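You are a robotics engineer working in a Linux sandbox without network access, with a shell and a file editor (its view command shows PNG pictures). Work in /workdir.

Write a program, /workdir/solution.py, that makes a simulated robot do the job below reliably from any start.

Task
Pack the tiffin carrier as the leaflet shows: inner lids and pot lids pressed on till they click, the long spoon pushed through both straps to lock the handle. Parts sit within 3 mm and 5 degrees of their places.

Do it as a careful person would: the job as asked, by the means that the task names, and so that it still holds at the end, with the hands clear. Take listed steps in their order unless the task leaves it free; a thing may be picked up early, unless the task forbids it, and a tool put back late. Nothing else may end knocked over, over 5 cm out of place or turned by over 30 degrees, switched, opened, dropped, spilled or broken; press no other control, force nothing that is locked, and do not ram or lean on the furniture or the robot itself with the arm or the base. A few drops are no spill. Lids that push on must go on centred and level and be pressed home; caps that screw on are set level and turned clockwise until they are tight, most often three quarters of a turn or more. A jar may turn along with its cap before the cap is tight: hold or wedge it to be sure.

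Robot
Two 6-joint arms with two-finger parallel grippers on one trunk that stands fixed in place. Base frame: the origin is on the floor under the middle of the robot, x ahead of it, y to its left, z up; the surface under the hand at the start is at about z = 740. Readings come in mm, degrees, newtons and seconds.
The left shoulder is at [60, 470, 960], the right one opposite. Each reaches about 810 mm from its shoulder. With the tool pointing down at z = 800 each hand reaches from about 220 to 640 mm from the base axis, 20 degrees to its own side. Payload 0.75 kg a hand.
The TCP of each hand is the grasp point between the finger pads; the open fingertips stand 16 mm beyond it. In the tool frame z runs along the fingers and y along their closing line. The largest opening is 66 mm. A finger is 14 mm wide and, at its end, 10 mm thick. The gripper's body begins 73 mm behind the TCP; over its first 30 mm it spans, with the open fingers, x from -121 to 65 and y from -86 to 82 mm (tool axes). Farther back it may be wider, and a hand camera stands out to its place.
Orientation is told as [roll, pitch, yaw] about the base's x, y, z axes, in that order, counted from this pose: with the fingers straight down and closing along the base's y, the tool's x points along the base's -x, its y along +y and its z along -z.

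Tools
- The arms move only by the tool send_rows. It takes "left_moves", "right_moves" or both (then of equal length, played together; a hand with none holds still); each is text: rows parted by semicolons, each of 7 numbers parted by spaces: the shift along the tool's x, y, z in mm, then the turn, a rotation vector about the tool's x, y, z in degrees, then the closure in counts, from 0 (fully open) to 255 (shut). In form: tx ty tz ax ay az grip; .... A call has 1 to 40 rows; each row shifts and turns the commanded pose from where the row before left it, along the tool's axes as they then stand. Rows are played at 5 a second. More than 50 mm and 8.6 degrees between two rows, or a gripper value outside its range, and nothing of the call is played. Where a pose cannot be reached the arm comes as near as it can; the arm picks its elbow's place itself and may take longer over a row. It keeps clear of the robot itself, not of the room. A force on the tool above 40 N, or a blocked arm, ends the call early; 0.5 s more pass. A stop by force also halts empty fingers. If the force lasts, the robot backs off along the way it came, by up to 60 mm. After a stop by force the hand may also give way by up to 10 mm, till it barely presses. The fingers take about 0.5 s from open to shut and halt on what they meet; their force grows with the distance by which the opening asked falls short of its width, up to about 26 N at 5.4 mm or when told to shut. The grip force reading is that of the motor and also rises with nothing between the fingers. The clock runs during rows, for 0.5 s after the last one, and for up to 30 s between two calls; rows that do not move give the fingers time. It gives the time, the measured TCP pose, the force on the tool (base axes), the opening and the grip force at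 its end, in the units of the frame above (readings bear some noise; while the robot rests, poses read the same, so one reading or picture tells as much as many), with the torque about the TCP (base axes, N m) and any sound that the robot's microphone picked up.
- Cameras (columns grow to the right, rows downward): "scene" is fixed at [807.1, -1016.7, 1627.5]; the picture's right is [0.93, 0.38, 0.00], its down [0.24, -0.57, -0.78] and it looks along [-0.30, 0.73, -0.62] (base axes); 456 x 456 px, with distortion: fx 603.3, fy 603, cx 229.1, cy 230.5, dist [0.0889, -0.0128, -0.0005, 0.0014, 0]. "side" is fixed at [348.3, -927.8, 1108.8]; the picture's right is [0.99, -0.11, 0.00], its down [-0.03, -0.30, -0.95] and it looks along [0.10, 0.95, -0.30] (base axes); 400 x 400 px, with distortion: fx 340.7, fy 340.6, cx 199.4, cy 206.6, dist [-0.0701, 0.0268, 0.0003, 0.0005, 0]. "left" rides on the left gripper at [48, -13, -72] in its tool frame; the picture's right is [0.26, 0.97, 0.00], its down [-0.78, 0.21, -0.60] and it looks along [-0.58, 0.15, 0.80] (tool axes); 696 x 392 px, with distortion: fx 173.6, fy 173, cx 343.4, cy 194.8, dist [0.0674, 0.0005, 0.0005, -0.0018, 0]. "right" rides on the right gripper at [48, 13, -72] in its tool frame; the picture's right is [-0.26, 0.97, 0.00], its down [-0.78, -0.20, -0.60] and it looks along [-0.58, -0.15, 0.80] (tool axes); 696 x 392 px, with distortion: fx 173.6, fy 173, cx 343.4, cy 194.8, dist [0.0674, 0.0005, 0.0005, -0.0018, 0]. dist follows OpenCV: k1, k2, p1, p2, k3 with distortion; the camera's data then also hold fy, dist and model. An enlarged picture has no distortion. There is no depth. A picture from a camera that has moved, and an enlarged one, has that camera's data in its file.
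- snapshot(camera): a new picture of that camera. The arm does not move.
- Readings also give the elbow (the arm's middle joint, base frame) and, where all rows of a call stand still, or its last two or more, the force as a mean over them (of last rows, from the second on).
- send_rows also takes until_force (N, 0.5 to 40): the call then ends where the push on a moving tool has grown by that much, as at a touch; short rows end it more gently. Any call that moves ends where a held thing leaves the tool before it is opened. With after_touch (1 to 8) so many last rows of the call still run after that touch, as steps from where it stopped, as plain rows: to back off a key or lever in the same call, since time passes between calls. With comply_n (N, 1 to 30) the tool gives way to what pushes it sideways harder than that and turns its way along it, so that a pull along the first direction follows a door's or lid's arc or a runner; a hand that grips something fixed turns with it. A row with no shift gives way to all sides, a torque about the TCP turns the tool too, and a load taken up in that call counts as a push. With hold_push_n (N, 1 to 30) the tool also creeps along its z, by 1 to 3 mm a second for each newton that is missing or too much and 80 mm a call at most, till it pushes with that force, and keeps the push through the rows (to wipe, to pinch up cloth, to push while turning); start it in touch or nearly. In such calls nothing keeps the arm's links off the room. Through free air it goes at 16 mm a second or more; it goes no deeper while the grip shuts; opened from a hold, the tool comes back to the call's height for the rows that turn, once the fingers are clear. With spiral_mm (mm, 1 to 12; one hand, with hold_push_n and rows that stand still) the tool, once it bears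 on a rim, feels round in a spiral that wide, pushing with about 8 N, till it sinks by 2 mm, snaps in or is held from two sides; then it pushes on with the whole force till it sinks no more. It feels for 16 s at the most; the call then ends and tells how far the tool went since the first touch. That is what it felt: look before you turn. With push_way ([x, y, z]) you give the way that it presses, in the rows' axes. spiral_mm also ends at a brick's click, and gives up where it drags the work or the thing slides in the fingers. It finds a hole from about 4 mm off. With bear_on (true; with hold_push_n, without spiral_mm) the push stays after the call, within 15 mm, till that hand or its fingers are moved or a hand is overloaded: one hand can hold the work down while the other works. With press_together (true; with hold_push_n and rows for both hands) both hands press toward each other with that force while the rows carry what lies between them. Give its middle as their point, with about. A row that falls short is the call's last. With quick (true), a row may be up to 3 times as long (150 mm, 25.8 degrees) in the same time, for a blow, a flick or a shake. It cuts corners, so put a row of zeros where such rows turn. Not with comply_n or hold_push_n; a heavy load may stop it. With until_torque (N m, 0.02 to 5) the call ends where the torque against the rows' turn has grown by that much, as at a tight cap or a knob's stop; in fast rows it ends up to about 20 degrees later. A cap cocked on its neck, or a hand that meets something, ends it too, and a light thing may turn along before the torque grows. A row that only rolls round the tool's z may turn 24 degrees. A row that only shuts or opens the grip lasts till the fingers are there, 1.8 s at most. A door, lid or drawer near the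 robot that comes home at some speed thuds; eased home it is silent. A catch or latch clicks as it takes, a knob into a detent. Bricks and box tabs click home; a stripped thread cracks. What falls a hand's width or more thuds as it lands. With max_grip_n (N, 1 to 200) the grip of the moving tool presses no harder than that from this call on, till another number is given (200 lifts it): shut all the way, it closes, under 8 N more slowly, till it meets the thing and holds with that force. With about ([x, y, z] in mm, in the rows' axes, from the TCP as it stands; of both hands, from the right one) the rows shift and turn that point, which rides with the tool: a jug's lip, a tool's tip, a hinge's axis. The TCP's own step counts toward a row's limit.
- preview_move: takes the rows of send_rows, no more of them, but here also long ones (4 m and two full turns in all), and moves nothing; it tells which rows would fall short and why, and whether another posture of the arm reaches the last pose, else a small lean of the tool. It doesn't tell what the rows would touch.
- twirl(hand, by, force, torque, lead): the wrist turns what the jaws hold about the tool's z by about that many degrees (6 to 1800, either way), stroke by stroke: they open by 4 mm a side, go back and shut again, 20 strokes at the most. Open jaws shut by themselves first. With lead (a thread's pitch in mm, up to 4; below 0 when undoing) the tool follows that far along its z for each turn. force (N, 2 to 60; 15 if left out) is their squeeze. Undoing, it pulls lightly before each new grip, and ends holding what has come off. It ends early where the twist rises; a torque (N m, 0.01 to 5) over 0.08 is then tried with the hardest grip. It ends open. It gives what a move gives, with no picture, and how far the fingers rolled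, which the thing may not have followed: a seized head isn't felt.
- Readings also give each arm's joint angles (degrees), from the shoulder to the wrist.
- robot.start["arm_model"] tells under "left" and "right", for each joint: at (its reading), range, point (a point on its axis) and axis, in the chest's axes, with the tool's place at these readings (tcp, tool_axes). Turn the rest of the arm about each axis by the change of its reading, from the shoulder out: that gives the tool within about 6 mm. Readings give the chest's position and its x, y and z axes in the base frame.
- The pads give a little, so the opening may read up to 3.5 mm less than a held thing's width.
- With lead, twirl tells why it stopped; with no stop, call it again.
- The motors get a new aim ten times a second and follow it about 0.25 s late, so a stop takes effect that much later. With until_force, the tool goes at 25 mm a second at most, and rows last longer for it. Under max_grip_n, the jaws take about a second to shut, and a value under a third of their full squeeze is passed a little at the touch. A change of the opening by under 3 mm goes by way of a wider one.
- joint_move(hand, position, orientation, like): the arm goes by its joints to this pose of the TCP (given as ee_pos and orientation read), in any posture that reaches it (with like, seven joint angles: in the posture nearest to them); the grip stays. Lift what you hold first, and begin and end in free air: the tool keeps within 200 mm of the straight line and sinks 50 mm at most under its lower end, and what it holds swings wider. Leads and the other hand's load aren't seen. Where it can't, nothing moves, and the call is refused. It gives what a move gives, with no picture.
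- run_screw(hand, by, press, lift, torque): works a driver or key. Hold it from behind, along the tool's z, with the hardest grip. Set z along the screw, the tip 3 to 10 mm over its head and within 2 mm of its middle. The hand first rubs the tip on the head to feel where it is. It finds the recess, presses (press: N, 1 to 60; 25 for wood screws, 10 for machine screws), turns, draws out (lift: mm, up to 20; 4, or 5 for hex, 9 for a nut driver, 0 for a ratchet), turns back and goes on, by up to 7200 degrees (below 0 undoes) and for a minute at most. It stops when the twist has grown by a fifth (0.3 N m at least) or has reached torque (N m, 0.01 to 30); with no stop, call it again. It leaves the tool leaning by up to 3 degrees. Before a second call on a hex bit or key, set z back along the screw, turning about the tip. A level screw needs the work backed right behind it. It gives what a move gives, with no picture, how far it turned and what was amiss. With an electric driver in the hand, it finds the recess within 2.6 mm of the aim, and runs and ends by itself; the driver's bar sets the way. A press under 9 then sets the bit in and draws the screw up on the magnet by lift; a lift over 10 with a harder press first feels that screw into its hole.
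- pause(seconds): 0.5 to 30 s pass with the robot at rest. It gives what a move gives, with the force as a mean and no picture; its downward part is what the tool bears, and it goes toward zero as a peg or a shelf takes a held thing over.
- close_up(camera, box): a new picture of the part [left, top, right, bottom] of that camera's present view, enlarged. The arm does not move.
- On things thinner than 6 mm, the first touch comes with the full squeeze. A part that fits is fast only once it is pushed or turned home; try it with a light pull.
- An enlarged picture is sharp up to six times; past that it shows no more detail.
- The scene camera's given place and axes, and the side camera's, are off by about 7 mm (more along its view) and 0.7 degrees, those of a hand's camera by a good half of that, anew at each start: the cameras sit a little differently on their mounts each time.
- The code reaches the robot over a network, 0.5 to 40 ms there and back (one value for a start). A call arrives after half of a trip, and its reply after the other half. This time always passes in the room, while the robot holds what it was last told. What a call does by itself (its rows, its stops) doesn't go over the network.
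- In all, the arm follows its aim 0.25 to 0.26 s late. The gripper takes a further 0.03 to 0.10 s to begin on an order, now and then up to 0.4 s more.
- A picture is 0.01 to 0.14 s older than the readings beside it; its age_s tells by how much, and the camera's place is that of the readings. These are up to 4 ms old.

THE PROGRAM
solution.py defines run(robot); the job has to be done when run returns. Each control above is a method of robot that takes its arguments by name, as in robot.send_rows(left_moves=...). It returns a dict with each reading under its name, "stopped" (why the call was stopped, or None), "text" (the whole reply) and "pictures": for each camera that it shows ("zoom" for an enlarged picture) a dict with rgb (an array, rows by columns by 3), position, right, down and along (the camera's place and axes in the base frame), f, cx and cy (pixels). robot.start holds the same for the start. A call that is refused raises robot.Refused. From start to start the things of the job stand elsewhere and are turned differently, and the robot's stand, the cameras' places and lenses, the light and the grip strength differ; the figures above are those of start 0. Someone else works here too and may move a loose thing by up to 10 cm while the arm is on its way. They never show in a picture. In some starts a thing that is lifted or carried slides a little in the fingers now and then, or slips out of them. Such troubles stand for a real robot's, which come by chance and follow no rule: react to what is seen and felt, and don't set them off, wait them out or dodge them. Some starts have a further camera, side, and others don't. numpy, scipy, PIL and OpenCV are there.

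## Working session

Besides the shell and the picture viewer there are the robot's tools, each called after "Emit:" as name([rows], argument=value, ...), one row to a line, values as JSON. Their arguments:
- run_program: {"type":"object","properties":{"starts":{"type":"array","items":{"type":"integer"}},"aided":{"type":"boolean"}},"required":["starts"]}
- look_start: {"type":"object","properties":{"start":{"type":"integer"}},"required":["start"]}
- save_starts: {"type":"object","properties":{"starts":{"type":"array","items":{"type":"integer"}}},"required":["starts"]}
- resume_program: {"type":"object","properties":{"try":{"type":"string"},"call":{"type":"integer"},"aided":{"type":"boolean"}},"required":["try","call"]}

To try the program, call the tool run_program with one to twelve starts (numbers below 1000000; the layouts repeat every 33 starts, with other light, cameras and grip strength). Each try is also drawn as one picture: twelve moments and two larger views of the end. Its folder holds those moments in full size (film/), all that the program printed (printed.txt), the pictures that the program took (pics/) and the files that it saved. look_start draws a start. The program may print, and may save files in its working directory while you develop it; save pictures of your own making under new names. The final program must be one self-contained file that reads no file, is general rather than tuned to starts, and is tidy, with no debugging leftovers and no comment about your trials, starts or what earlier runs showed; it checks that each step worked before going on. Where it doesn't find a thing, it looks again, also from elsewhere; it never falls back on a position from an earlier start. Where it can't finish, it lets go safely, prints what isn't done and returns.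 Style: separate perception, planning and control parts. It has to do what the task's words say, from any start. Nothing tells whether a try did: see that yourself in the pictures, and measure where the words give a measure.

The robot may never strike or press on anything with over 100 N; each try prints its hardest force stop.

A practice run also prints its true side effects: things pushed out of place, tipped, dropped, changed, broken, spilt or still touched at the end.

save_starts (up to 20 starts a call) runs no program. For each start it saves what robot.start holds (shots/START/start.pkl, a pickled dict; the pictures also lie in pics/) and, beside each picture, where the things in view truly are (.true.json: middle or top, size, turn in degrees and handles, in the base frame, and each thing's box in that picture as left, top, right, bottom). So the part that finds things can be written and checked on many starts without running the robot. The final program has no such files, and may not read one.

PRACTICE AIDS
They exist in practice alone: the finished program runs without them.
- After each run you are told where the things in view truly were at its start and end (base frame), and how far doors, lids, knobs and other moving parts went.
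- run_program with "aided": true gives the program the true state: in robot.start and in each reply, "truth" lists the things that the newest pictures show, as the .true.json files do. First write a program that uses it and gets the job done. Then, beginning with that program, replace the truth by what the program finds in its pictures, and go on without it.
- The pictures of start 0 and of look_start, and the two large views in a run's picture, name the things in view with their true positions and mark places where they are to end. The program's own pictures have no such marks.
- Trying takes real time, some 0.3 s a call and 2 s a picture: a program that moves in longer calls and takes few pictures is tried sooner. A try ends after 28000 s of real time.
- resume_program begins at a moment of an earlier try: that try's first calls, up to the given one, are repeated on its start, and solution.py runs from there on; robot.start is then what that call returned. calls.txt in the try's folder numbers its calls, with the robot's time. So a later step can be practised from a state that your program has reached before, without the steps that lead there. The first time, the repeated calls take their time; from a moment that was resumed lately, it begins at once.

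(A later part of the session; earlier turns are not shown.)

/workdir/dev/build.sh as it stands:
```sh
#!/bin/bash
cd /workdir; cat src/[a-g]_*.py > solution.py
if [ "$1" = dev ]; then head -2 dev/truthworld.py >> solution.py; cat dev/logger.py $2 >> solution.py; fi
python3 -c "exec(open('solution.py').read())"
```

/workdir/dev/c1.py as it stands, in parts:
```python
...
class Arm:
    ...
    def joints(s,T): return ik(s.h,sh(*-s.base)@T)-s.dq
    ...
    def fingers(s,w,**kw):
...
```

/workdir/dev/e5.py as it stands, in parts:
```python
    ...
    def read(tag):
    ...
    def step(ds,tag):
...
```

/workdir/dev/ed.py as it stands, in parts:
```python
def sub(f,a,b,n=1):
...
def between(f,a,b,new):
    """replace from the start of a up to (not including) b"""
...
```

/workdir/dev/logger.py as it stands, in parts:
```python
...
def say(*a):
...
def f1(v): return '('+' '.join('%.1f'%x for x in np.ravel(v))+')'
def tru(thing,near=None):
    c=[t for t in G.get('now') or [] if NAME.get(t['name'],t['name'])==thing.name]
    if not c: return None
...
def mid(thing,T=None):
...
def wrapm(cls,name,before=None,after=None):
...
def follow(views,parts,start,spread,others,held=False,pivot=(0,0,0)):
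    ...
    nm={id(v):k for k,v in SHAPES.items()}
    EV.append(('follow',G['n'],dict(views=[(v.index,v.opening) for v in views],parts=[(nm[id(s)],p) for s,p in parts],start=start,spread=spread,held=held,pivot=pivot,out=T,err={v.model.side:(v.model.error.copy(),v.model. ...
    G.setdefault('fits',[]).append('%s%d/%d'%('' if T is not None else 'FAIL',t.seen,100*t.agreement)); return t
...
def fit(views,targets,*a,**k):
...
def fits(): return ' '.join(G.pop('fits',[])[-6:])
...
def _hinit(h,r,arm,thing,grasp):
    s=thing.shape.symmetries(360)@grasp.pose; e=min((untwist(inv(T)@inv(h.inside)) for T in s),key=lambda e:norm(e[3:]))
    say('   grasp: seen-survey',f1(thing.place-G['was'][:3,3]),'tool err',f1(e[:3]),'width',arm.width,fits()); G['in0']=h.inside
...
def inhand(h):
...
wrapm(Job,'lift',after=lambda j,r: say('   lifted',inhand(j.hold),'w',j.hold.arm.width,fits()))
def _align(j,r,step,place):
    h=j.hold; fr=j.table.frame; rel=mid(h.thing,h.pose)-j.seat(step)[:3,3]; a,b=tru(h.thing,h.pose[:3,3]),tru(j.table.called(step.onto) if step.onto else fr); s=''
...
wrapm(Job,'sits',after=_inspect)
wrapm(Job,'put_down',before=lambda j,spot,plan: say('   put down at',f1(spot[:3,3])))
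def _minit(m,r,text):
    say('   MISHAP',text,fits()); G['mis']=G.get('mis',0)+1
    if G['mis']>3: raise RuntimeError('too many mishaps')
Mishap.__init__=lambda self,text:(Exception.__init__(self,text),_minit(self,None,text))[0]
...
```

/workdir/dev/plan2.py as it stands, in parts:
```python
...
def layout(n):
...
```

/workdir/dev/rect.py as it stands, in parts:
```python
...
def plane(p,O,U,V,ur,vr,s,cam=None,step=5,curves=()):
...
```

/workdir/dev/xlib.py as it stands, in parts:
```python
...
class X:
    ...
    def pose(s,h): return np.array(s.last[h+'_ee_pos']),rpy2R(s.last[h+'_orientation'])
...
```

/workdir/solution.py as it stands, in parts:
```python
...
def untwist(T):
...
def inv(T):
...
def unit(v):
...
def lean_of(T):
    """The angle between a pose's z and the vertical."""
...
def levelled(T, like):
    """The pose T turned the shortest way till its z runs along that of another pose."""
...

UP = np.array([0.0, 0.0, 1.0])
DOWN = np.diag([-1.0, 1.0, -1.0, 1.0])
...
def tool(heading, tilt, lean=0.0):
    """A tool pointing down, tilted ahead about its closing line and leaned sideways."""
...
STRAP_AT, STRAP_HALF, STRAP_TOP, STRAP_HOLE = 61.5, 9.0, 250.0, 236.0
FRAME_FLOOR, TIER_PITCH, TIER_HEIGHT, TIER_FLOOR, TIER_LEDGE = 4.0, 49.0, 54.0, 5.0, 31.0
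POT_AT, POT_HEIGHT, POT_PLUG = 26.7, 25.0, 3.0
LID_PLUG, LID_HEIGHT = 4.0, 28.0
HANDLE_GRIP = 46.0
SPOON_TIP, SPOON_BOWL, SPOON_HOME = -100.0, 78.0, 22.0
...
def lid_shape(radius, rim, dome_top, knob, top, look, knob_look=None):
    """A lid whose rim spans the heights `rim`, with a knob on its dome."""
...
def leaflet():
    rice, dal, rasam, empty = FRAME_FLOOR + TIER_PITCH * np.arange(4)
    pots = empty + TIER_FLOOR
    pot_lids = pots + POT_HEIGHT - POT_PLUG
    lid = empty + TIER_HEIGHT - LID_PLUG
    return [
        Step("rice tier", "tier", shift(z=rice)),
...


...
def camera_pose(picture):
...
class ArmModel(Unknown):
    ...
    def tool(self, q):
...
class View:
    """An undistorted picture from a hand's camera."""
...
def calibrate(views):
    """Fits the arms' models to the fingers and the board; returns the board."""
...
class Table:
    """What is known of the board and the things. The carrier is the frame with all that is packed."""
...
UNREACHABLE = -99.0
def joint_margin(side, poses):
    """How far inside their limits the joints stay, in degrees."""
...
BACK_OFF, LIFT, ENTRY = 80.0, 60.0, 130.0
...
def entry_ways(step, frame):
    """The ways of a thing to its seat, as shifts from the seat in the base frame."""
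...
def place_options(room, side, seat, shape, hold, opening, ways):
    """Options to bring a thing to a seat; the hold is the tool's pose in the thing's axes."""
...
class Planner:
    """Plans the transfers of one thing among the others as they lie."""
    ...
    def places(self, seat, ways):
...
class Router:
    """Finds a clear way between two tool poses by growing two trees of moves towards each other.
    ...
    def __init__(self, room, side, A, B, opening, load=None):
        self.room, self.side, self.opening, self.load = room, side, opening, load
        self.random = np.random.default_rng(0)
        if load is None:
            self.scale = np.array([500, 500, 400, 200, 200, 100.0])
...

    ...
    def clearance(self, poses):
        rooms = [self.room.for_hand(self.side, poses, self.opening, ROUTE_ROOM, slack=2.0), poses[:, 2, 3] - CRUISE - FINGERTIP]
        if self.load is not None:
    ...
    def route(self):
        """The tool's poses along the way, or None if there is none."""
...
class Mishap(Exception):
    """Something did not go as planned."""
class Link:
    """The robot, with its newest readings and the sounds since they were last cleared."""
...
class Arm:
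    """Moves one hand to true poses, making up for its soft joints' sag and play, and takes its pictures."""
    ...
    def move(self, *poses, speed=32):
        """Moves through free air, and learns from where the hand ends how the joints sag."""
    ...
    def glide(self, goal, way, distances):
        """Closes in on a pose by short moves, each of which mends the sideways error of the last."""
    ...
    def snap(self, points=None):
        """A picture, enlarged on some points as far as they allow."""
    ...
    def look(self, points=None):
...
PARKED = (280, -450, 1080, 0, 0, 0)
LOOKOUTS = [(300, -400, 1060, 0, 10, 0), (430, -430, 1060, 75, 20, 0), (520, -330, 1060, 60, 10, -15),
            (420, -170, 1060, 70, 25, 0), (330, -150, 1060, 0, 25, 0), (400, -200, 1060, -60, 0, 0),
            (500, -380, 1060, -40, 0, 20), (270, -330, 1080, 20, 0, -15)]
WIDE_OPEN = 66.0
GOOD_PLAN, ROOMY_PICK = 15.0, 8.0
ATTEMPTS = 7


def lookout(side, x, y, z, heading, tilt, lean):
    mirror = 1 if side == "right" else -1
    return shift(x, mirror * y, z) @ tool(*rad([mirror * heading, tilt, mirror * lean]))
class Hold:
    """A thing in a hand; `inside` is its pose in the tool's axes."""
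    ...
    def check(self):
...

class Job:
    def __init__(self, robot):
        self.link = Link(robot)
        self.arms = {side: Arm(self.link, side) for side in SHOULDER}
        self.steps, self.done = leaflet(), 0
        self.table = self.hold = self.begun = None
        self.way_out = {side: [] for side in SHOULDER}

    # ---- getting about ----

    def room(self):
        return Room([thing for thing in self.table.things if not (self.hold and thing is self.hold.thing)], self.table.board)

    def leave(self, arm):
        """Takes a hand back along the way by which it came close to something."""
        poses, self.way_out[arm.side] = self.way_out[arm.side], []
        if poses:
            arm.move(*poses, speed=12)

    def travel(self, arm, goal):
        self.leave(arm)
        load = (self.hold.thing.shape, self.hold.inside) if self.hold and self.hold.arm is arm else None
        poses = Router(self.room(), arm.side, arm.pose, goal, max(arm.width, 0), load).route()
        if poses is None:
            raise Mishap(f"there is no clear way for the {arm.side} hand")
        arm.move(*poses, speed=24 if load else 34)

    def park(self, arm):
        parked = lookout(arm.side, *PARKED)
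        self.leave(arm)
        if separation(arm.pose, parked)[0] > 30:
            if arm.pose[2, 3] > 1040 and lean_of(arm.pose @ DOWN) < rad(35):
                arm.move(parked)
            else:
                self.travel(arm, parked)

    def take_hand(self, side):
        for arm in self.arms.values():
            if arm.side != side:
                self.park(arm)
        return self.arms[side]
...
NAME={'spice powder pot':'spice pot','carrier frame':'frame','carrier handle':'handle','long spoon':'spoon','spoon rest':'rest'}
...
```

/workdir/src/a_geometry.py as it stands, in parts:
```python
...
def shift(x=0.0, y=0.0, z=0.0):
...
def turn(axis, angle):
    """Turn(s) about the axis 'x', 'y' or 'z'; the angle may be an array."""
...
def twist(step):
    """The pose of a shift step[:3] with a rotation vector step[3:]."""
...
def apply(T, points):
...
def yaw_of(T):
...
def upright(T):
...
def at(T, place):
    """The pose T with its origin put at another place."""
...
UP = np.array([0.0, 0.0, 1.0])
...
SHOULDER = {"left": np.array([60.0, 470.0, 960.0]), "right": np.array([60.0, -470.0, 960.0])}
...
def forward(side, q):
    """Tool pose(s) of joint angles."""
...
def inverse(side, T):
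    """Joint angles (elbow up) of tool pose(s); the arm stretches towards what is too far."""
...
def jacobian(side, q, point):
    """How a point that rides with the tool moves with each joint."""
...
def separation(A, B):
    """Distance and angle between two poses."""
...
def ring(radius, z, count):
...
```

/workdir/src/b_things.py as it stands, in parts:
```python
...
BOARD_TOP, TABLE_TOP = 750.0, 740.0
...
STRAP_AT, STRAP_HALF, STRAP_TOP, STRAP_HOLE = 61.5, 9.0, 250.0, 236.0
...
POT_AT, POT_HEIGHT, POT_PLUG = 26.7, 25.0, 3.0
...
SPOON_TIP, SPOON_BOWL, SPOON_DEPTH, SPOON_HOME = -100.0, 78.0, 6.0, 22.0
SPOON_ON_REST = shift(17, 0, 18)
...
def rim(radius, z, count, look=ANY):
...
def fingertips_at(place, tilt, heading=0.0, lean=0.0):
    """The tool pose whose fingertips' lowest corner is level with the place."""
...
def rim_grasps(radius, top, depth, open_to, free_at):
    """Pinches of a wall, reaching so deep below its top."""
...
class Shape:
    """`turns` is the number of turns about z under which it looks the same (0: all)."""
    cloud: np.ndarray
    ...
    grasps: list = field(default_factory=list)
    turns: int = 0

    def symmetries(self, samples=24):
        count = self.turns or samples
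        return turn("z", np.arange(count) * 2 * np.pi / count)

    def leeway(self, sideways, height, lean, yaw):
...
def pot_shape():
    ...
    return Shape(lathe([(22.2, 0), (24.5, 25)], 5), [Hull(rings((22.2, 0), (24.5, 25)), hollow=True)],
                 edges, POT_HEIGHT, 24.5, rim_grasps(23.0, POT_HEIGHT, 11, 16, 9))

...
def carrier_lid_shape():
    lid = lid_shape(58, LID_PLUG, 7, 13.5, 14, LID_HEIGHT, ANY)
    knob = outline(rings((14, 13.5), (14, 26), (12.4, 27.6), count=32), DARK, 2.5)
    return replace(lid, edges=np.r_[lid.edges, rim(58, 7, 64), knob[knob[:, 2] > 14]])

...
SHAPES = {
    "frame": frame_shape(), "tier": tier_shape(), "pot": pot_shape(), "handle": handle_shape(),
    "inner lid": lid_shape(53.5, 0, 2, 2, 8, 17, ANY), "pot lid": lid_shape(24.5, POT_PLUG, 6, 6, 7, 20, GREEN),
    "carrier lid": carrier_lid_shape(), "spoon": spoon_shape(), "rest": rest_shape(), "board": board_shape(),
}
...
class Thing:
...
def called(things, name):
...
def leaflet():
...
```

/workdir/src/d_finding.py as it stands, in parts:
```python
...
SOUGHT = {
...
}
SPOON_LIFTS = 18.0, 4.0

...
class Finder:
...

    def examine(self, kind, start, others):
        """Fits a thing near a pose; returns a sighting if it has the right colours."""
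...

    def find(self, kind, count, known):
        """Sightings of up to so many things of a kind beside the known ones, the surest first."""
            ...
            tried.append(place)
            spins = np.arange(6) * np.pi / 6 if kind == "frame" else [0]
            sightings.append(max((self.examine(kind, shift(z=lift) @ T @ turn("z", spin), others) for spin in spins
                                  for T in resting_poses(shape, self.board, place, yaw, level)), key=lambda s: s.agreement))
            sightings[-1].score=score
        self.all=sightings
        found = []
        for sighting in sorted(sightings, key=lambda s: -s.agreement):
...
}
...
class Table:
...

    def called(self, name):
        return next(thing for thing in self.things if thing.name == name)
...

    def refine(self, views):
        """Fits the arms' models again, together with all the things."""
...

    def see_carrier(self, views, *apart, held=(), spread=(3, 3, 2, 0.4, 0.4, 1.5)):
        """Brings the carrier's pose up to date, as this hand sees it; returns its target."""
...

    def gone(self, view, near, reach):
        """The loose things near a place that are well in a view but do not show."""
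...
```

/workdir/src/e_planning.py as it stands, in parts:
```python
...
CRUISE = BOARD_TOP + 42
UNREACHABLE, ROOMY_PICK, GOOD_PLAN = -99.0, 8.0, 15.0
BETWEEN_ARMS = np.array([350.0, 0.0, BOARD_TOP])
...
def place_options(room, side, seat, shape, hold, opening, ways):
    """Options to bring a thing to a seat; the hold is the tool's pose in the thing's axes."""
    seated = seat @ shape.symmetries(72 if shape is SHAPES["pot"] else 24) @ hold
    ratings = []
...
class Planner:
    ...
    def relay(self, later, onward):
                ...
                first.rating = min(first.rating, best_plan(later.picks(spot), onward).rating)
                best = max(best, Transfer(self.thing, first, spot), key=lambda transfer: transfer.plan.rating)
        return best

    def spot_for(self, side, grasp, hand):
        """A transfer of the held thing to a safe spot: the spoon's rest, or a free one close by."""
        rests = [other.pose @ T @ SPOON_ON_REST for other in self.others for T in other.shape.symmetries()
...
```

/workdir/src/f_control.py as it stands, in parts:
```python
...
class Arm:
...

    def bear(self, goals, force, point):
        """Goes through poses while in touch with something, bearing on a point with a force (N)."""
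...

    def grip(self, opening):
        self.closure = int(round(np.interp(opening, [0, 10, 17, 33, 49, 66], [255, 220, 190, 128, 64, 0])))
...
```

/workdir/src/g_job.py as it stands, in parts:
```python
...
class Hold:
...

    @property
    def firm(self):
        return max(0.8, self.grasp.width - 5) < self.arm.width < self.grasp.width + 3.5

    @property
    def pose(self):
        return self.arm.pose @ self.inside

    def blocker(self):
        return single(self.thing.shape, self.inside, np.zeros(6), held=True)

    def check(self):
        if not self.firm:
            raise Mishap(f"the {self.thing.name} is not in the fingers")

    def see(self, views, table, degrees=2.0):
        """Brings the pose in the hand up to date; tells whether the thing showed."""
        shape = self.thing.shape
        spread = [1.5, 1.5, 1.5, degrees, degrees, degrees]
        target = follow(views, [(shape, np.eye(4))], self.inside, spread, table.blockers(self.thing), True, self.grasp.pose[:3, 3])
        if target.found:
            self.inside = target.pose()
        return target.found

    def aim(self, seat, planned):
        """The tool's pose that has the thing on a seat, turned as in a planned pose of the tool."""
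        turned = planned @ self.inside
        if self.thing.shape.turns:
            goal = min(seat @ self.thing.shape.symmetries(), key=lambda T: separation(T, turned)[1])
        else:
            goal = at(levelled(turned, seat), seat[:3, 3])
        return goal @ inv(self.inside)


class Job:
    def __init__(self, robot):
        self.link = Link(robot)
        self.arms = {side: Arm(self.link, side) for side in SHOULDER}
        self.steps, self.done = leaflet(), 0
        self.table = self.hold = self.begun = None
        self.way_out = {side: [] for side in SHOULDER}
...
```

```bash
cd /workdir; cat > /tmp/t5.py <<'E'
exec(open('/workdir/dev/plan2.py').read().split("if __name__")[0])
n=7
things,B=layout(n); fr=called(things,'frame'); fr.packed=True; steps=leaflet()
if fr.pose[:3,0]@(SHOULDER['right']-fr.place)<0: fr.pose=fr.pose@turn('z',np.pi)
th=called(things,'carrier lid')
for i,st in enumerate(steps[:7]):
  if i in(0,2,6):
    room=Room(things,B,th)
    for tilt in (40,50,58,64):
      out=[]
      for hd in range(-40,-91,-10):
        g=shift(x=5*np.sin(rad(tilt)))@fingertips_at((0,0,16),rad(tilt)); T=(shift(*th.place)@turn('z',rad(hd))@g)[None]
        T=np.concatenate([T,shifted(T,FROM_ABOVE[:1])[0]])
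        q=deg(inverse('left',T)); body=body_hulls('left')
        out.append('%d:e%.0f p%.0f b%s a%.0f'%(hd,q[:,2].min(),q[:,4].min(),'/'.join('%.0f'%nearest_to_hulls(T,room.all,[h],30.).min() for h in body),room.for_forearm('left',T).min()))
      print(i,tilt,'low %.0f'%(least(T,body).min()-750),' | '.join(out))
  t=thing_for(st,things); t.pose,t.packed=seat_of(st,things),True
E
python3 /tmp/t5.py
```

```text
0 40 low 43 -40:e42 p32 b11/16/30/21 a1 | -50:e39 p35 b11/28/30/28 a23 | -60:e32 p42 b20/28/30/10 a44 | -70:e11 p57 b27/30/30/-0 a63 | -80:e11 p63 b29/30/30/-5 a78 | -90:e11 p70 b29/30/30/-7 a92
0 50 low 25 -40:e57 p12 b1/16/30/16 a2 | -50:e55 p18 b1/17/30/28 a29 | -60:e49 p28 b5/17/30/6 a55 | -70:e39 p40 b11/17/30/-5 a78 | -80:e11 p58 b13/19/30/-13 a96 | -90:e11 p66 b12/18/30/-11 a106
0 58 low 11 -40:e63 p3 b-7/16/28/11 a8 | -50:e61 p13 b-7/8/30/28 a35 | -60:e56 p24 b-8/7/30/6 a63 | -70:e46 p36 b-3/7/30/-5 a88 | -80:e27 p51 b-1/6/30/-13 a108 | -90:e11 p65 b-2/7/30/-12 a95
0 64 low -0 -40:e66 p6 b-13/16/21/11 a14 | -50:e64 p14 b-13/2/30/28 a41 | -60:e59 p25 b-13/-2/30/6 a68 | -70:e50 p37 b-8/-1/30/-6 a95 | -80:e31 p49 b-5/-2/30/-13 a116 | -90:e11 p64 b-6/-2/30/-12 a89
2 40 low 43 -40:e42 p32 b-12/12/30/14 a1 | -50:e39 p35 b-13/30/30/30 a23 | -60:e32 p42 b-3/30/30/30 a44 | -70:e11 p57 b9/30/30/30 a63 | -80:e11 p63 b16/30/30/30 a78 | -90:e11 p70 b18/30/30/30 a92
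2 50 low 25 -40:e57 p12 b-13/12/28/14 a2 | -50:e55 p18 b-13/30/30/30 a29 | -60:e49 p28 b-3/30/30/30 a55 | -70:e39 p40 b9/30/30/30 a78 | -80:e11 p58 b16/30/30/30 a96 | -90:e11 p66 b20/30/30/30 a106
2 58 low 11 -40:e63 p3 b-13/12/19/11 a8 | -50:e61 p13 b-13/30/30/30 a35 | -60:e56 p24 b-3/30/30/30 a63 | -70:e46 p36 b9/30/30/30 a88 | -80:e27 p51 b17/30/30/30 a108 | -90:e11 p65 b23/30/30/30 a95
2 64 low -0 -40:e66 p6 b-13/12/15/11 a14 | -50:e64 p14 b-13/30/30/30 a41 | -60:e59 p25 b-3/30/30/30 a68 | -70:e50 p37 b9/30/30/30 a95 | -80:e31 p49 b17/30/30/30 a116 | -90:e11 p64 b25/30/30/30 a89
6 40 low 43 -40:e42 p32 b-12/12/21/14 a-1 | -50:e39 p35 b-13/30/30/30 a21 | -60:e32 p42 b-3/30/30/30 a43 | -70:e11 p57 b9/30/30/30 a63 | -80:e11 p63 b16/30/30/30 a78 | -90:e11 p70 b18/30/30/30 a92
6 50 low 25 -40:e57 p12 b-13/12/15/14 a2 | -50:e55 p18 b-13/30/30/30 a29 | -60:e49 p28 b-3/30/30/30 a55 | -70:e39 p40 b9/30/30/30 a78 | -80:e11 p58 b16/30/30/30 a96 | -90:e11 p66 b20/30/30/30 a104
6 58 low 11 -40:e63 p3 b-13/12/15/11 a8 | -50:e61 p13 b-13/30/30/30 a35 | -60:e56 p24 b-3/30/30/30 a63 | -70:e46 p36 b9/30/30/30 a88 | -80:e27 p51 b16/30/30/30 a108 | -90:e11 p65 b22/30/30/30 a98
6 64 low -0 -40:e66 p6 b-13/12/15/11 a14 | -50:e64 p14 b-13/30/30/30 a41 | -60:e59 p25 b-3/30/30/30 a68 | -70:e50 p37 b9/30/30/30 a95 | -80:e31 p49 b17/30/30/30 a116 | -90:e11 p64 b25/30/30/30 a96
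```

```bash
cd /workdir; cat > /tmp/p.py <<'E'
exec(open('/workdir/dev/ed.py').read())
sub('b','''    """`turns` is the number of turns about z under which it looks the same (0: all)."""''','''    """`turns` is the number of turns about z under which it looks the same; if all (0), so many `samples` are tried."""''')
sub('b','''    turns: int = 0

    def symmetries(self, samples=24):
        count = self.turns or samples
''','''    turns: int = 0
    samples: int = 36

    def symmetries(self):
        count = self.turns or self.samples
''')
sub('b','rim_grasps(23.0, POT_HEIGHT, 11, 16, 9))','rim_grasps(23.0, POT_HEIGHT, 11, 16, 9), samples=72)')
sub('b','knob[knob[:, 2] > 14]])','knob[knob[:, 2] > 14]], samples=90)')
sub('e','shape.symmetries(72 if shape is SHAPES["pot"] else 24)','shape.symmetries()')
sub('e','''key=lambda transfer: transfer.plan.rating)
        return best
''','''key=lambda transfer: transfer.plan.rating)
            if best.plan.rating > FINE_PLAN:
                break
        return best
''')
sub('e','ROOMY_PICK, GOOD_PLAN = -99.0, 8.0, 15.0','ROOMY_PICK, GOOD_PLAN, FINE_PLAN = -99.0, 8.0, 15.0, 23.0')
sub('dev/logger.py','thing.shape.symmetries(360)','replace(thing.shape,samples=360).symmetries()')
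E
python3 /tmp/p.py; export OMP_NUM_THREADS=1; nohup python3 dev/plan2.py "[7,12,30,10,2,1,4,19,23,28]" > /tmp/a.txt 2>&1 &
cd /workdir; cat > /tmp/p2.py <<'E'
exec(open('/workdir/dev/ed.py').read())
# ---- finding
between('d','    def examine(','    def find(self','''    def examine(self, kind, start, leeway, others):
        """Fits a thing near a pose; its sighting finds no agreement unless it has the right colours."""
        target, sought = single(SHAPES[kind], start, leeway), SOUGHT[kind]
        views = best_views(self.views, target, 6)
        fit(views, [target], others)
        colours = [surface(views, target, spot, others) for spot in sought.spots]
        return Sighting(target.pose(), target.agreement * (target.seen > 40 and sought.fits(*colours)), colours)

''')
between('d','            spins = np.arange(6)','        found = []','''            spins = np.arange(6) * np.pi / 6 if kind == "frame" else [0]
            lean = 1 if beyond_board(self.board, place)[0] < -8 else 4
            leeway = shape.leeway(3, lean, lean, 10 if kind == "frame" else 3)
            sightings.append(max((self.examine(kind, shift(z=lift) @ T @ turn("z", spin), leeway, others) for spin in spins
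                                  for T in resting_poses(shape, self.board, place, yaw, level)), key=lambda s: s.agreement))
''')
sub('d','SPOON_LIFTS = 18.0, 4.0','SPOON_LIFTS = SPOON_ON_REST[2, 3], SPOON_DEPTH - 2')
between('d','    def called(self','    def refine(self','''    @property
    def frame(self):
        return called(self.things, "frame")

    def blockers(self, *apart):
        return [single(thing.shape, thing.pose, np.zeros(6)) for thing in self.things if thing not in apart]

    def take_stock(self, views, step):
        """Finds the carrier and all that is loose anew; the thing of the step at hand may be either.

        Returns the kinds of which some were not found.
        """
        finder, missing = Finder(views, self.board), []
        self.things = [thing for thing in self.things if thing.packed and thing.name != step.name]
        if self.things:
            loose = self.find_on_carrier(finder, step)
            if not self.see_carrier(views, *loose).found:
                self.things = [thing for thing in self.things if thing not in loose]
                missing += [] if self.search_carrier(finder) else ["frame"]
                self.find_on_carrier(finder, step)
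        for kind, sought in SOUGHT.items():
            count = sought.count - sum(thing.kind == kind for thing in self.things)
            sightings = finder.find(kind, count, self.things) if count else []
            if len(sightings) < count:
                missing.append(kind)
            if len(sightings) == count or kind not in FILLINGS:
                self.things += named(kind, sightings, self.things)
        if "frame" not in missing and not self.frame.packed:
            flip = self.frame.pose[:3, 0] @ (SHOULDER["right"] - self.frame.place) < 0
            self.frame.pose, self.frame.packed = upright(self.frame.pose) @ turn("z", np.pi * flip), True
        return missing

    def find_on_carrier(self, finder, step):
        """Looks for a step's thing on or about its seat; returns it in a list if it is there."""
        seat = self.frame.pose @ step.seat
        starts = [seat, *(shift(z=4) @ seat @ twist([0, 0, 0, *rad(5) * way]) for way in ring(1, 0, 4))]
        if step.kind == "handle":
            starts = [seat, shift(z=STRAP_TOP - step.seat[2, 3]) @ seat]
        best = max((finder.examine(step.kind, start, SHAPES[step.kind].leeway(4, 3, 3, 3), self.blockers()) for start in starts),
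                   key=lambda sighting: sighting.agreement)
        found = [Thing(step.name, step.kind, best.pose, packed=True)] if best.agreement > 0.6 else []
        self.things += found
        return found

''')
between('d','    def see_carrier(self','    def gone(self','''    def see_carrier(self, views, *apart, held=(), doubt=3.0):
        """Brings the carrier's pose up to date, as this hand sees it, without the help of the things `apart`."""
        top = UP * max(thing.place[2] - self.frame.place[2] + thing.shape.height * (thing is not self.frame)
                       for thing in self.things if thing.packed)
        others = [*held, *self.blockers(*(thing for thing in self.things if thing.packed and thing not in apart))]
        start = self.frame.pose
        if doubt > 1:
            start = at(upright(start), [*apply(start, top)[:2], BOARD_TOP])
        target = follow(views, self.carrier_parts(*apart), start, doubt * np.array([1, 1, 0.7, 0.1, 0.1, 0.5]), others, pivot=top)
        if target.found:
            self.move_carrier(target.pose())
        return target

    def search_carrier(self, finder):
        """Looks for the carrier all over the board, by its topmost rim."""
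        parts = self.carrier_parts()
        shape, part = max((p for p in parts if p[0] in (SHAPES["frame"], SHAPES["tier"])), key=lambda p: p[1][2, 3])
        level = SOUGHT["tier" if shape is SHAPES["tier"] else "frame"].level
        for _, place, _ in finder.outline_peaks(shape, level, BOARD_TOP + part[2, 3] + level, [], 4):
            targets = [Target(parts, shift(*place, BOARD_TOP) @ turn("z", yaw_of(self.frame.pose) + swing), [3, 3, 1, 0.3, 0.3, 6])
                       for swing in rad([0, 15, -15, 30, -30])]
            views = best_views(finder.views, targets[0], 5)
            for target in targets:
                fit(views, [target])
            best = max(targets, key=lambda target: target.agreement)
            if best.found:
                self.move_carrier(best.pose())
                return True
        return False

    def see(self, views, thing, sideways, height, lean, held=()):
        """Brings a thing's pose up to date, given how far off it may be; returns its target."""
        target = follow(views, [(thing.shape, np.eye(4))], thing.pose, thing.shape.leeway(sideways, height, lean, 2),
                        [*held, *self.blockers(thing)], pivot=thing.shape.height * UP / 2)
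        if target.found:
            thing.pose = target.pose()
        return target

''')
# ---- control
sub('f','''    def grip(self, opening):''','''    def sink(self, goal, height):
        """Goes down to a pose from a height over it, unless the hand is held up; returns the height that is left."""
        for aim in np.arange(height, -6, -6):
            self.bear([shift(z=aim) @ goal], np.zeros(3), goal[:3, 3])
            if self.pose[2, 3] - goal[2, 3] > aim + 5:
                break
        return self.pose[2, 3] - goal[2, 3]

    def grip(self, opening):''')
between('f','    def bear(self','    def sink','''    def bear(self, goal, force=0.0):
        """Goes to a pose while in touch with something, and bears down on it with a force (N)."""
        q = self.model.joints(goal)
        aim = q - force * jacobian(self.side, q, goal[:3, 3])[2] / self.STIFFNESS
        size = separation(forward(self.side, aim), forward(self.side, self.aimed))[0]
        self.drive(np.linspace(self.aimed, aim, int(size / 2.5) + 2)[1:])

''')
sub('f','self.bear([shift(z=aim) @ goal], np.zeros(3), goal[:3, 3])','self.bear(shift(z=aim) @ goal)')
E
python3 /tmp/p2.py; grep -n "point" src/g_job.py
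```

```text
331:        arm, point = self.hold.arm, (place @ self.hold.inside)[:3, 3]
332:        arm.bear([place], -force * UP, point)
337:            arm.bear([*shifted(place[None], offsets)[0], place], -force * UP, point)
341:        arm, point = self.hold.arm, (place @ self.hold.inside)[:3, 3]
345:            arm.bear([place], -force * UP, point)
346:        arm.bear([place], -2 * UP, point)
```

```bash
cd /workdir; cat > /tmp/p3.py <<'E'
exec(open('/workdir/dev/ed.py').read())
sub('b','4.0, 49.0, 54.0, 5.0, 31.0','4.0, 49.0, 54.0, 4.0, 31.0')
sub('b','LID_PLUG, LID_HEIGHT = 4.0, 28.0','LID_HEIGHT = 28.0')
sub('b','lid_shape(58, LID_PLUG, 7,','lid_shape(58, 4, 7,')
sub('b','''    rice, dal, rasam, empty = FRAME_FLOOR + TIER_PITCH * np.arange(4)''','''    rice, dal, rasam, empty, lid = FRAME_FLOOR + TIER_PITCH * np.arange(5)''')
sub('b','    lid = empty + TIER_HEIGHT - LID_PLUG\n','')
sub('d','def see_carrier(self, views, *apart, held=(), doubt=3.0):','def see_carrier(self, views, *apart, doubt=3.0):')
sub('d','others = [*held, *self.blockers(*(thing for thing in self.things if thing.packed and thing not in apart))]','others = self.blockers(*(thing for thing in self.things if thing.packed and thing not in apart))')
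sub('d','height, lean, held=()):','height, lean):')
sub('d','[*held, *self.blockers(thing)], pivot','self.blockers(thing), pivot')
sub('d','''        self.things = [thing for thing in self.things if thing.packed and thing.name != step.name]
        if self.things:
''','''        fast = any(thing.closed for thing in self.things if thing.name == step.closes)
        self.things = [thing for thing in self.things if thing.packed and (fast or thing.name != step.name)]
        if self.things:
''')
sub('d','''        seat = self.frame.pose @ step.seat
        starts''','''        if called(self.things, step.name):
            return []
        seat = self.frame.pose @ step.seat
        starts''')
sub('e','''        self.random = np.random.default_rng(0)
        if load''','''        self.random, self.slack = np.random.default_rng(0), 2 - min(joint_margin(side, A), 0)
        if load''')
sub('e','ROUTE_ROOM, slack=2.0)','ROUTE_ROOM, self.slack)')
between('g','WIDE_OPEN = ','def lookout','''WIDE_OPEN = 66.0
ATTEMPTS = 9
# Where to try again, in the frame's axes, when a thing doesn't go in.
NUDGES = np.array([(0, 0), (0, 0), (1.5, 0.8), (-1.5, -0.8), (-0.8, 1.5), (0.8, -1.5), (2.8, 0), (-2.8, 0)])


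''')
between('g','class Job:',None,'''class Job:
    def __init__(self, robot):
        self.link = Link(robot)
        self.arms = {side: Arm(self.link, side) for side in SHOULDER}
        self.steps, self.tried = leaflet(), []
        self.table = self.hold = None
        self.way_out = {side: [] for side in SHOULDER}

    @property
    def step(self):
        return self.steps[0]

    @property
    def seat(self):
        return seat_of(self.step, self.table.things)

    @property
    def vessel(self):
        return called(self.table.things, self.step.closes)

    # ---- getting about ----

    def room(self):
        return Room([thing for thing in self.table.things if not (self.hold and thing is self.hold.thing)], self.table.board)

    def leave(self, arm):
        """Takes a hand back along the way by which it came close to something."""
        poses, self.way_out[arm.side] = self.way_out[arm.side], []
        if poses:
            arm.move(*poses, speed=12)

    def travel(self, arm, goal):
        self.leave(arm)
        load = (self.hold.thing.shape, self.hold.inside) if self.hold and self.hold.arm is arm else None
        poses = Router(self.room(), arm.side, arm.pose, goal, max(arm.width, 0), load).route()
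        if poses is None:
            raise Mishap(f"there is no clear way for the {arm.side} hand")
        arm.move(*poses, speed=24 if load else 34)

    def park(self, arm):
        parked = lookout(arm.side, *PARKED)
        self.leave(arm)
        if separation(arm.pose, parked)[0] > 30:
            if arm.pose[2, 3] > 1045 and lean_of(arm.pose @ DOWN) < rad(35):
                arm.move(parked)
            else:
                self.travel(arm, parked)

    def take_hand(self, side):
        for arm in self.arms.values():
            if arm.side != side:
                self.park(arm)
        return self.arms[side]

    # ---- looking round ----

    def look_round(self, variant):
        """Pictures from high above the table; each variant takes them from other places."""
        views, aside = [], np.array([(0, 0, 0, 0, 0, 0), (-25, 40, 0, 20, 0, 0), (15, -35, 0, -20, 5, 0)][variant])
        aside[2] = 40 * (self.step.kind in ("handle", "spoon"))
        for side in self.arms:
            arm, pictures, mounts = self.take_hand(side), [], []
            self.park(arm)
            arm.grip(WIDE_OPEN)
            for place in LOOKOUTS:
                arm.move(lookout(side, *(place + aside)))
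                pictures.append(arm.snap())
                mounts.append(untwist(inv(self.link.tool(side) @ arm.model.told_mount) @ camera_pose(pictures[-1])))
            if self.table is None:
                arm.model.told_mount = arm.model.told_mount @ twist(np.median(mounts, axis=0))
            views += [View(picture, arm.model, WIDE_OPEN) for picture in pictures]
        return views

    def survey(self):
        """Finds everything, looking again from elsewhere while something is missing."""
        views, first = [], self.table is None
        for variant in range(3):
            views = views[-2 * len(LOOKOUTS):] + self.look_round(variant)
            if first:
                board = calibrate(views)
                self.table = Table(board.pose())
            missing = ["board"] if first and board.agreement < 0.55 else self.table.take_stock(views, self.step)
            if not missing:
                break
        if first and "board" not in missing:
            self.table.refine(views)
        return missing

    # ---- taking and putting down ----

    def approach(self, thing, plan):
        """Brings the open hand close to a thing and looks at it; returns the tool's pose for the grasp in the thing's axes."""
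        arm, grasp, table = self.take_hand(plan.side), plan.grasp, self.table
        held_as, way = inv(thing.pose) @ plan.pick, plan.pick_way
        self.leave(arm)
        arm.grip(grasp.free_at + 3 if thing.packed else grasp.open_to)
        self.travel(arm, shift(*way[0]) @ plan.pick)
        self.way_out[arm.side] = [arm.pose]
        lean, views = 0.5 if lean_of(thing.pose) < rad(2) or thing.kind == "spoon" else 3.0, []
        if thing.packed:
            if table.see_carrier([arm.look()], thing).absent:
                raise Mishap("the carrier is not where it was")
        else:
            if len(self.tried) == 1 and table.gone(arm.look(), thing.place, 150):
                raise Mishap("something has been moved")
            views.append(arm.look(thing.cloud()))
            if table.see(views, thing, 4, 2, lean).absent:
                raise Mishap(f"the {thing.name} is not where it was")
        closer = shifted((thing.pose @ held_as)[None], [*(w for w in way[1:-1] if norm(w) > 32), 30 * unit(way[-2])])[0]
        self.way_out[arm.side] = [*closer[::-1], *self.way_out[arm.side]]
        arm.move(*closer, speed=10)
        if not thing.packed and not table.see([*views, arm.look(thing.cloud())], thing, 4, 2, lean).found:
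            raise Mishap(f"the {thing.name} is not where it was")
        return held_as

    def pick(self, thing, plan, held_as):
        arm = self.arms[plan.side]
        arm.glide(thing.pose @ held_as, unit(plan.pick_way[-2]), (22, 14, 8, 4, 0))
        arm.grip(0)
        self.hold = Hold(arm, thing, plan.grasp)
        self.hold.check()

    def lift(self):
        hold, arm = self.hold, self.hold.arm
        begun = arm.pose
        self.way_out[arm.side] = [shift(z=LIFT + 10) @ begun]
        for height, speed in ((14, 4), (LIFT + 10, 9)):
            arm.move(shift(z=height) @ begun, speed=speed)
            hold.check()
        self.way_out[arm.side] = []
        hold.see([arm.look(apply(hold.pose, hold.thing.shape.cloud))], self.table, degrees=4.0)

    def carry(self, seat, ways, plan):
        """Carries the held thing to the start of a way to its seat; returns the tool's pose there and the way."""
        hold, arm = self.hold, self.hold.arm
        options = place_options(self.room(), arm.side, seat, hold.thing.shape, inv(hold.inside), hold.grasp.free_at, ways)
        best = np.argmax(options.ratings - 0.5 * np.abs(inverse(arm.side, options.poses)[:, 5] - arm.joints[5]))
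        place, way = options.poses[best], options.ways[best]
        if options.ratings[best] < UNREACHABLE / 2:
            place, way = hold.aim(seat, plan.place), plan.place_way
        self.travel(arm, shift(*way[0]) @ place)
        hold.check()
        self.way_out[arm.side] = [arm.pose]
        return place, way

    def release(self, seat=None):
        """Opens the fingers; what they held then lies level with the seat, if it has one."""
        hold, self.hold = self.hold, None
        if seat is not None:
            hold.thing.pose = settled(hold.pose, seat)
        hold.arm.grip(hold.grasp.free_at)

    def put_down(self, spot, plan):
        hold, arm = self.hold, self.hold.arm
        place, way = self.carry(spot, [FROM_ABOVE], plan)
        hold.see([arm.look(apply(hold.pose, hold.thing.shape.cloud))], self.table)
        place = hold.aim(spot, place)
        arm.move(shift(z=12) @ place, speed=10)
        arm.glide(place, UP, (8, 4))
        arm.bear(place, 4)
        self.release(spot)
        self.leave(arm)

    # ---- packing ----

    def align(self, place, doubt=3.0):
        """Looks at the held thing and the carrier; returns the tool's pose that seats the thing."""
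        hold, arm, table, vessel = self.hold, self.hold.arm, self.table, self.vessel
        hold.check()
        cloud = hold.thing.shape.cloud
        views = [arm.look(), arm.look(np.r_[apply(hold.pose, cloud), apply(self.seat, cloud)])]
        hold.see(views, table)
        hold.thing.pose = hold.pose
        if table.see_carrier(views, *self.unreliable(), doubt=doubt).absent:
            raise Mishap("the carrier is not where it was")
        if vessel and not vessel.closed:
            table.see(views, vessel, 1.5, 0.3, 0.2)
        return hold.aim(self.seat, place)

    def unreliable(self):
        """What doesn't tell where this step's seat is: for handle and spoon only the straps do; a pot moves with its lid."""
        if self.step.kind in ("handle", "spoon"):
            return [thing for thing in self.table.things if thing is not self.table.frame]
        return [self.vessel] if self.step.kind == "pot lid" else []

    def enter(self, place, way):
        """Brings the held thing in between the straps, till it is over its seat."""
        arm, over = self.hold.arm, way[0][2] * UP
        near = 0.27 * way[0] + 0.73 * over
        if self.step.kind != "handle":
            arm.move(shift(*near) @ place, speed=12)
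            place = self.align(place)
            arm.move(shift(*near) @ place)
        self.way_out[arm.side] = [shift(*over) @ place, shift(*way[0]) @ place]
        arm.move(shift(*over) @ place, speed=4)
        return place

    def lower(self, place, way):
        """Lowers the held thing onto its seat; where it doesn't go in, the hand rises and tries a little aside."""
        arm, handle = self.hold.arm, self.step.kind == "handle"
        hover = 11 + (STRAP_TOP - self.step.seat[2, 3] if handle else 4)
        for nudge in NUDGES:
            self.way_out[arm.side] = [shift(z=way[0][2]) @ place, shift(*way[0]) @ place]
            if arm.pose[2, 3] < place[2, 3] + hover - 4:
                arm.move(at(arm.pose, [*arm.pose[:2, 3], place[2, 3] + hover]), speed=4)
            arm.move(shift(z=hover) @ place, speed=6)
            place = self.align(place, 0.6 if handle else 3.0)
            goal = shift(*self.table.frame.pose[:3, :2] @ nudge) @ place
            if handle:
                arm.glide(goal, UP, hover - np.array([3, 6, 8.5]))
                if arm.sink(goal, hover - 19) < 7:
                    return
            elif self.vessel and not self.vessel.closed:
                if self.press_home(goal):
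                    return
            elif self.set_down(goal):
                return
        raise Mishap(f"the {self.step.name} doesn't go in")

    def set_down(self, goal):
        """Sets the held thing down, again while it lands beside the goal; tells whether it got all the way down."""
        hold, arm, aim = self.hold, self.hold.arm, goal
        for again in range(4):
            if again:
                arm.move(shift(z=13) @ aim, speed=4)
            arm.glide(aim, UP, (10, 7, 4))
            arm.bear(aim, 2.5)
            miss = (hold.pose - goal @ hold.inside)[:3, 3]
            if norm(miss[:2]) < 0.9:
                break
            aim = shift(*np.clip(-0.4 * miss[:2], -1, 1)) @ aim
        hold.check()
        return miss[2] < 7

    def press_home(self, goal):
        """Presses ever harder on the held lid; tells whether it clicked. A pot that was pushed aside is set right."""
        arm, self.link.sounds = self.hold.arm, ""
        try:
            arm.glide(goal, UP, (11, 8, 5))
            for force in (5, 9, 13, 17):
                if "snap" not in self.link.sounds:
                    arm.bear(goal, force)
        finally:
            self.vessel.closed = "snap" in self.link.sounds
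        arm.bear(goal, 2)
        if self.vessel.closed and self.step.kind == "pot lid":
            goal = self.align(goal)
            if norm((arm.pose - goal)[:2, 3]) > 1.2:
                arm.move(shift(z=13) @ arm.pose, speed=4)
                self.set_down(self.align(goal))
        return self.vessel.closed

    def thread(self, place, way):
        """Pushes the spoon through the straps, aiming anew before each hole and checking that it went through."""
        arm, back = self.hold.arm, unit(way[0])
        self.way_out[arm.side] = [shift(*way[0]) @ place]
        for face in (STRAP_AT + 1.5, -STRAP_AT + 1.5):
            touch = face - SPOON_HOME - SPOON_TIP
            if (arm.pose - place)[:3, 3] @ back > touch - 7:
                place = self.pierce(place, back, touch)
        arm.glide(shift(z=-1) @ place, back, (2.5, 0))
        self.way_out[arm.side] = [shift(z=LIFT) @ place]

    def pierce(self, place, back, touch):
        """Passes the spoon's tip through the hole that it would `touch` so far from its seat."""
        arm = self.hold.arm
        for nudge in NUDGES:
            arm.move(shift(*back * (touch + 19)) @ place, speed=6)
            arm.glide(place, back, [touch + 14])
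            place = self.align(place)
            goal = shift(*self.table.frame.pose[:3, 1:3] @ nudge) @ place
            arm.glide(goal, back, touch + np.array([11, 8, 5, 2, -4, -12]))
            pushed = self.align(place)
            if (arm.pose - pushed)[:3, 3] @ back < touch - 6:
                return pushed
        raise Mishap("the spoon doesn't go through the strap")

    def insert(self, plan):
        """Brings the held thing to its seat and lets go of it there."""
        thing, way = self.hold.thing, plan.pick_way
        again, thing.packed = thing.packed, False
        if again:
            place = self.hold.aim(self.seat, plan.pick)
        else:
            self.lift()
            place, way = self.carry(self.seat, entry_ways(self.step, self.table.frame.pose), plan)
            place = self.align(place)
        if self.step.kind == "spoon":
            self.thread(place, way)
        else:
            self.lower(place if again else self.enter(place, way), way)
        thing.name, thing.packed = self.step.name, True
        self.release(self.seat)

    def sits(self, thing, arm):
        """Looks at the step's thing on the carrier; tells whether it sits as it should, the more leniently the more was tried."""
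        table, vessel = self.table, self.vessel
        closed = vessel is not None and vessel.closed
        if closed and thing.kind == "inner lid":
            return True
        views = [arm.look(), arm.look(thing.cloud())]
        carrier = table.see_carrier(views, thing, *self.unreliable(), doubt=0.6 if thing.kind == "handle" else 3.0)
        if carrier.absent or not table.see(views, thing, 3, *((0.7, 0.3) if closed else (2, 2))).found:
            raise Mishap(f"the {thing.name} does not show on the carrier")
        off = inv(self.seat) @ thing.pose
        if abs(off[2, 3]) > 5 or (lean_of(off) > rad(3.5) and thing.kind != "spoon"):
            return False
        thing.pose = settled(thing.pose, self.seat)
        if closed:
            vessel.pose = settled(thing.pose, vessel.pose)
        slack = {"handle": 4.5, "spoon": 2.3}.get(thing.kind, 1.8) + 0.3 * (len(self.tried) - 1)
        return norm(off[:2, 3]) < slack and closed == (vessel is not None)

    def attempt(self):
        """Brings the step's thing one transfer nearer to its seat; tells whether it sits there."""
        step, things, board = self.step, self.table.things, self.table.board
        thing = called(things, step.name) or thing_for(step, things)
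        if thing is None:
            raise Mishap(f"the {step.name} was not found")
        transfer = (not thing.packed and clearing(things, board, self.steps)) or transfer_for(step, thing, things, board, self.tried)
        thing, plan = transfer.thing, transfer.plan
        if plan.side is None:
            raise Mishap(f"no hand can bring the {step.name} to its place")
        self.tried.append((plan.side, plan.grasp))
        arm, held_as = self.arms[plan.side], self.approach(thing, plan)
        if thing.packed and self.sits(thing, arm):
            return True
        self.pick(thing, plan, held_as)
        if transfer.spot is not None:
            self.lift()
            self.put_down(transfer.spot, plan)
            self.tried.pop()
            return False
        self.insert(plan)
        arm.move(self.way_out[arm.side].pop(0), speed=8)
        return self.sits(thing, arm)

    # ---- setbacks and the whole ----

    def set_free(self, seat):
        """Lowers the held thing straight down till it is borne, and opens the fingers."""
        hold = self.hold
        height = hold.pose[2, 3] - seat[2, 3]
        hold.arm.sink(shift(z=-height) @ hold.arm.pose, height)
        self.release(seat)

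    def let_go(self):
        """Puts down what is still held, on its seat if it is there already, and takes the hands out of the way."""
        hold = self.hold
        if hold and not hold.firm:
            self.release()
        elif hold and (separation(hold.pose, self.seat)[0] < 8 or (self.vessel and self.vessel.closed)):
            hold.thing.name, hold.thing.packed = self.step.name, True
            self.set_free(self.seat)
        elif hold:
            self.leave(hold.arm)
            hold.thing.pose = hold.pose
            transfer = Planner(self.table.things, self.table.board, hold.thing).spot_for(hold.arm.side, hold.grasp, hold.arm.pose)
            if transfer is None:
                raise Mishap(f"there is no free spot for the {hold.thing.name}")
            self.put_down(transfer.spot, transfer.plan)
        for arm in self.arms.values():
            self.park(arm)

    def pack(self):
        """Does the step at hand; after a mishap it puts down what it holds and looks round anew."""
        lost, self.tried = False, []
        for _ in range(ATTEMPTS):
            try:
                if lost:
                    self.let_go()
                    self.survey()
                    lost = False
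                if self.attempt():
                    return True
            except Mishap as mishap:
                print(f"{self.step.name}: {mishap}")
                lost = True
        return False

    def withdraw(self):
        """Ends with the hands empty and clear."""
        for last_resort in (False, False, True):
            try:
                if last_resort and self.hold:
                    self.set_free(self.table.board)
                return self.let_go()
            except Mishap as mishap:
                print(mishap)

    def run(self):
        for arm in self.arms.values():
            arm.move(at(arm.pose, [*arm.pose[:2, 3], 1075]), lookout(arm.side, *PARKED))
        missing = self.survey()
        if {"board", "frame"} & set(missing):
            raise Mishap("not found: " + ", ".join(missing))
        while self.steps and self.pack():
            self.steps.pop(0)
        self.withdraw()


def run(robot):
    job = Job(robot)
    try:
        job.run()
    except Mishap as mishap:
        print(mishap)
    print("Not packed: " + ", ".join(step.name for step in job.steps) if job.steps else "The carrier is packed.")
''')
sub('a','UP = np.array','''def settled(T, seat):
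    """The pose T come to rest in a seat's plane."""
    return at(levelled(T, seat), apply(seat, apply(inv(seat), T[:3, 3]) * [1, 1, 0]))


UP = np.array''')
# ---- logger
L='dev/logger.py'
sub(L,"if NAME.get(t['name'],t['name'])==thing.name]","if NAME.get(t['name'],t['name']) in (thing.name,thing.kind)]")
between(L,'def _align(','wrapm(Job,\'put_down\'','''def _align(j,r,place,doubt=3):
    step=j.step; h=j.hold; fr=j.table.frame; rel=mid(h.thing,h.pose)-j.seat[:3,3]; ref=j.vessel if j.vessel and not j.vessel.closed else fr; a,b=tru(h.thing,h.pose[:3,3]),tru(ref); s=''
    if a and b:
        true=a[0]-np.r_[b[0][:2],750+step.seat[2,3]]-(0 if ref is not fr else upright(fr.pose)[:3,:3]@(inv(fr.pose)@j.seat)[:3,3]*[1,1,0]); s='ERR'+f1(rel-true)
    say('   align rel',f1(rel),s,inhand(h),'fr',f1(fr.place),'%.1f %.1f'%(deg(lean_of(fr.pose)),deg(yaw_of(fr.pose))),fits())
wrapm(Job,'align',after=_align)
def _bear(a,r,goal,force=0): say('     bear %.0f'%force,f1(a.pose[:3,3]-goal[:3,3]),'F',f1(a.link.readings[a.side+'_force']))
wrapm(Arm,'bear',after=_bear)
def _glide(a,r,goal,way,d): say('     glide',f1(a.pose[:3,3]-goal[:3,3]-way*d[-1]))
wrapm(Arm,'glide',after=_glide)
def _send0(a,commands): G['cmd']=(a,commands[-1],commands[0])
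def _send(a,r,commands):
    d=separation(forward(a.side,a.command),forward(a.side,a.joints))[0]
    if d>G.get('lagmax',18): G['lagmax']=d; say('     lag %.0f'%d,f1(deg(a.joints)),f1(deg(a.command-a.joints)))
wrapm(Arm,'send',before=_send0,after=_send)
_see=Table.see
def see(t,views,thing,*a):
    r=_see(t,views,thing,*a); G['seen']=thing.pose.copy(); return r
Table.see=see
def _inspect(j,r,t,arm):
    a,b=tru(t),tru(j.table.frame); fr=j.table.frame.pose; s=''; step=j.step; off=inv(fr@step.seat)@G['seen'] if t.kind!='inner lid' else np.eye(4)
    if a and b: s='TRUE'+f1(upright(fr)[:3,:3].T@(a[0]-b[0])-step.seat[:3,3])+' tilt %s frame %s %s'%(a[1].get('tilt'),f1(b[0][:2]),b[1]['yaw'])
    say('   inspect',r,f1(off[:3,3]),'%.1f'%deg(lean_of(off)),s,fits())
wrapm(Job,'sits',after=_inspect)
''')
sub(L,"say('   MISHAP',text,fits());","say('   MISHAP',text,fits(),*(('q',f1(deg(G['cmd'][0].joints)),'first',f1(deg(G['cmd'][2])),'last',f1(deg(G['cmd'][1])),'F',f1(G['job'].link.readings[G['cmd'][0].side+'_force'])) if 'stopped' in text else ()));")
sub(L,"G['mis']>3","G['mis']>5")
sub(L,"others=[([(nm[id(s)],p) for s,p in o.parts],o.pose(),o.held) for o in others])))","others=[([(nm[id(s)],p) for s,p in o.parts],o.pose(),o.held) for o in others],step=G['job'].steps[0].name)))")
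E
python3 /tmp/p3.py; dev/build.sh dev; python3 -m pyflakes solution.py 2>/dev/null | head; cat /tmp/a.txt
```

```text
(no output)
```

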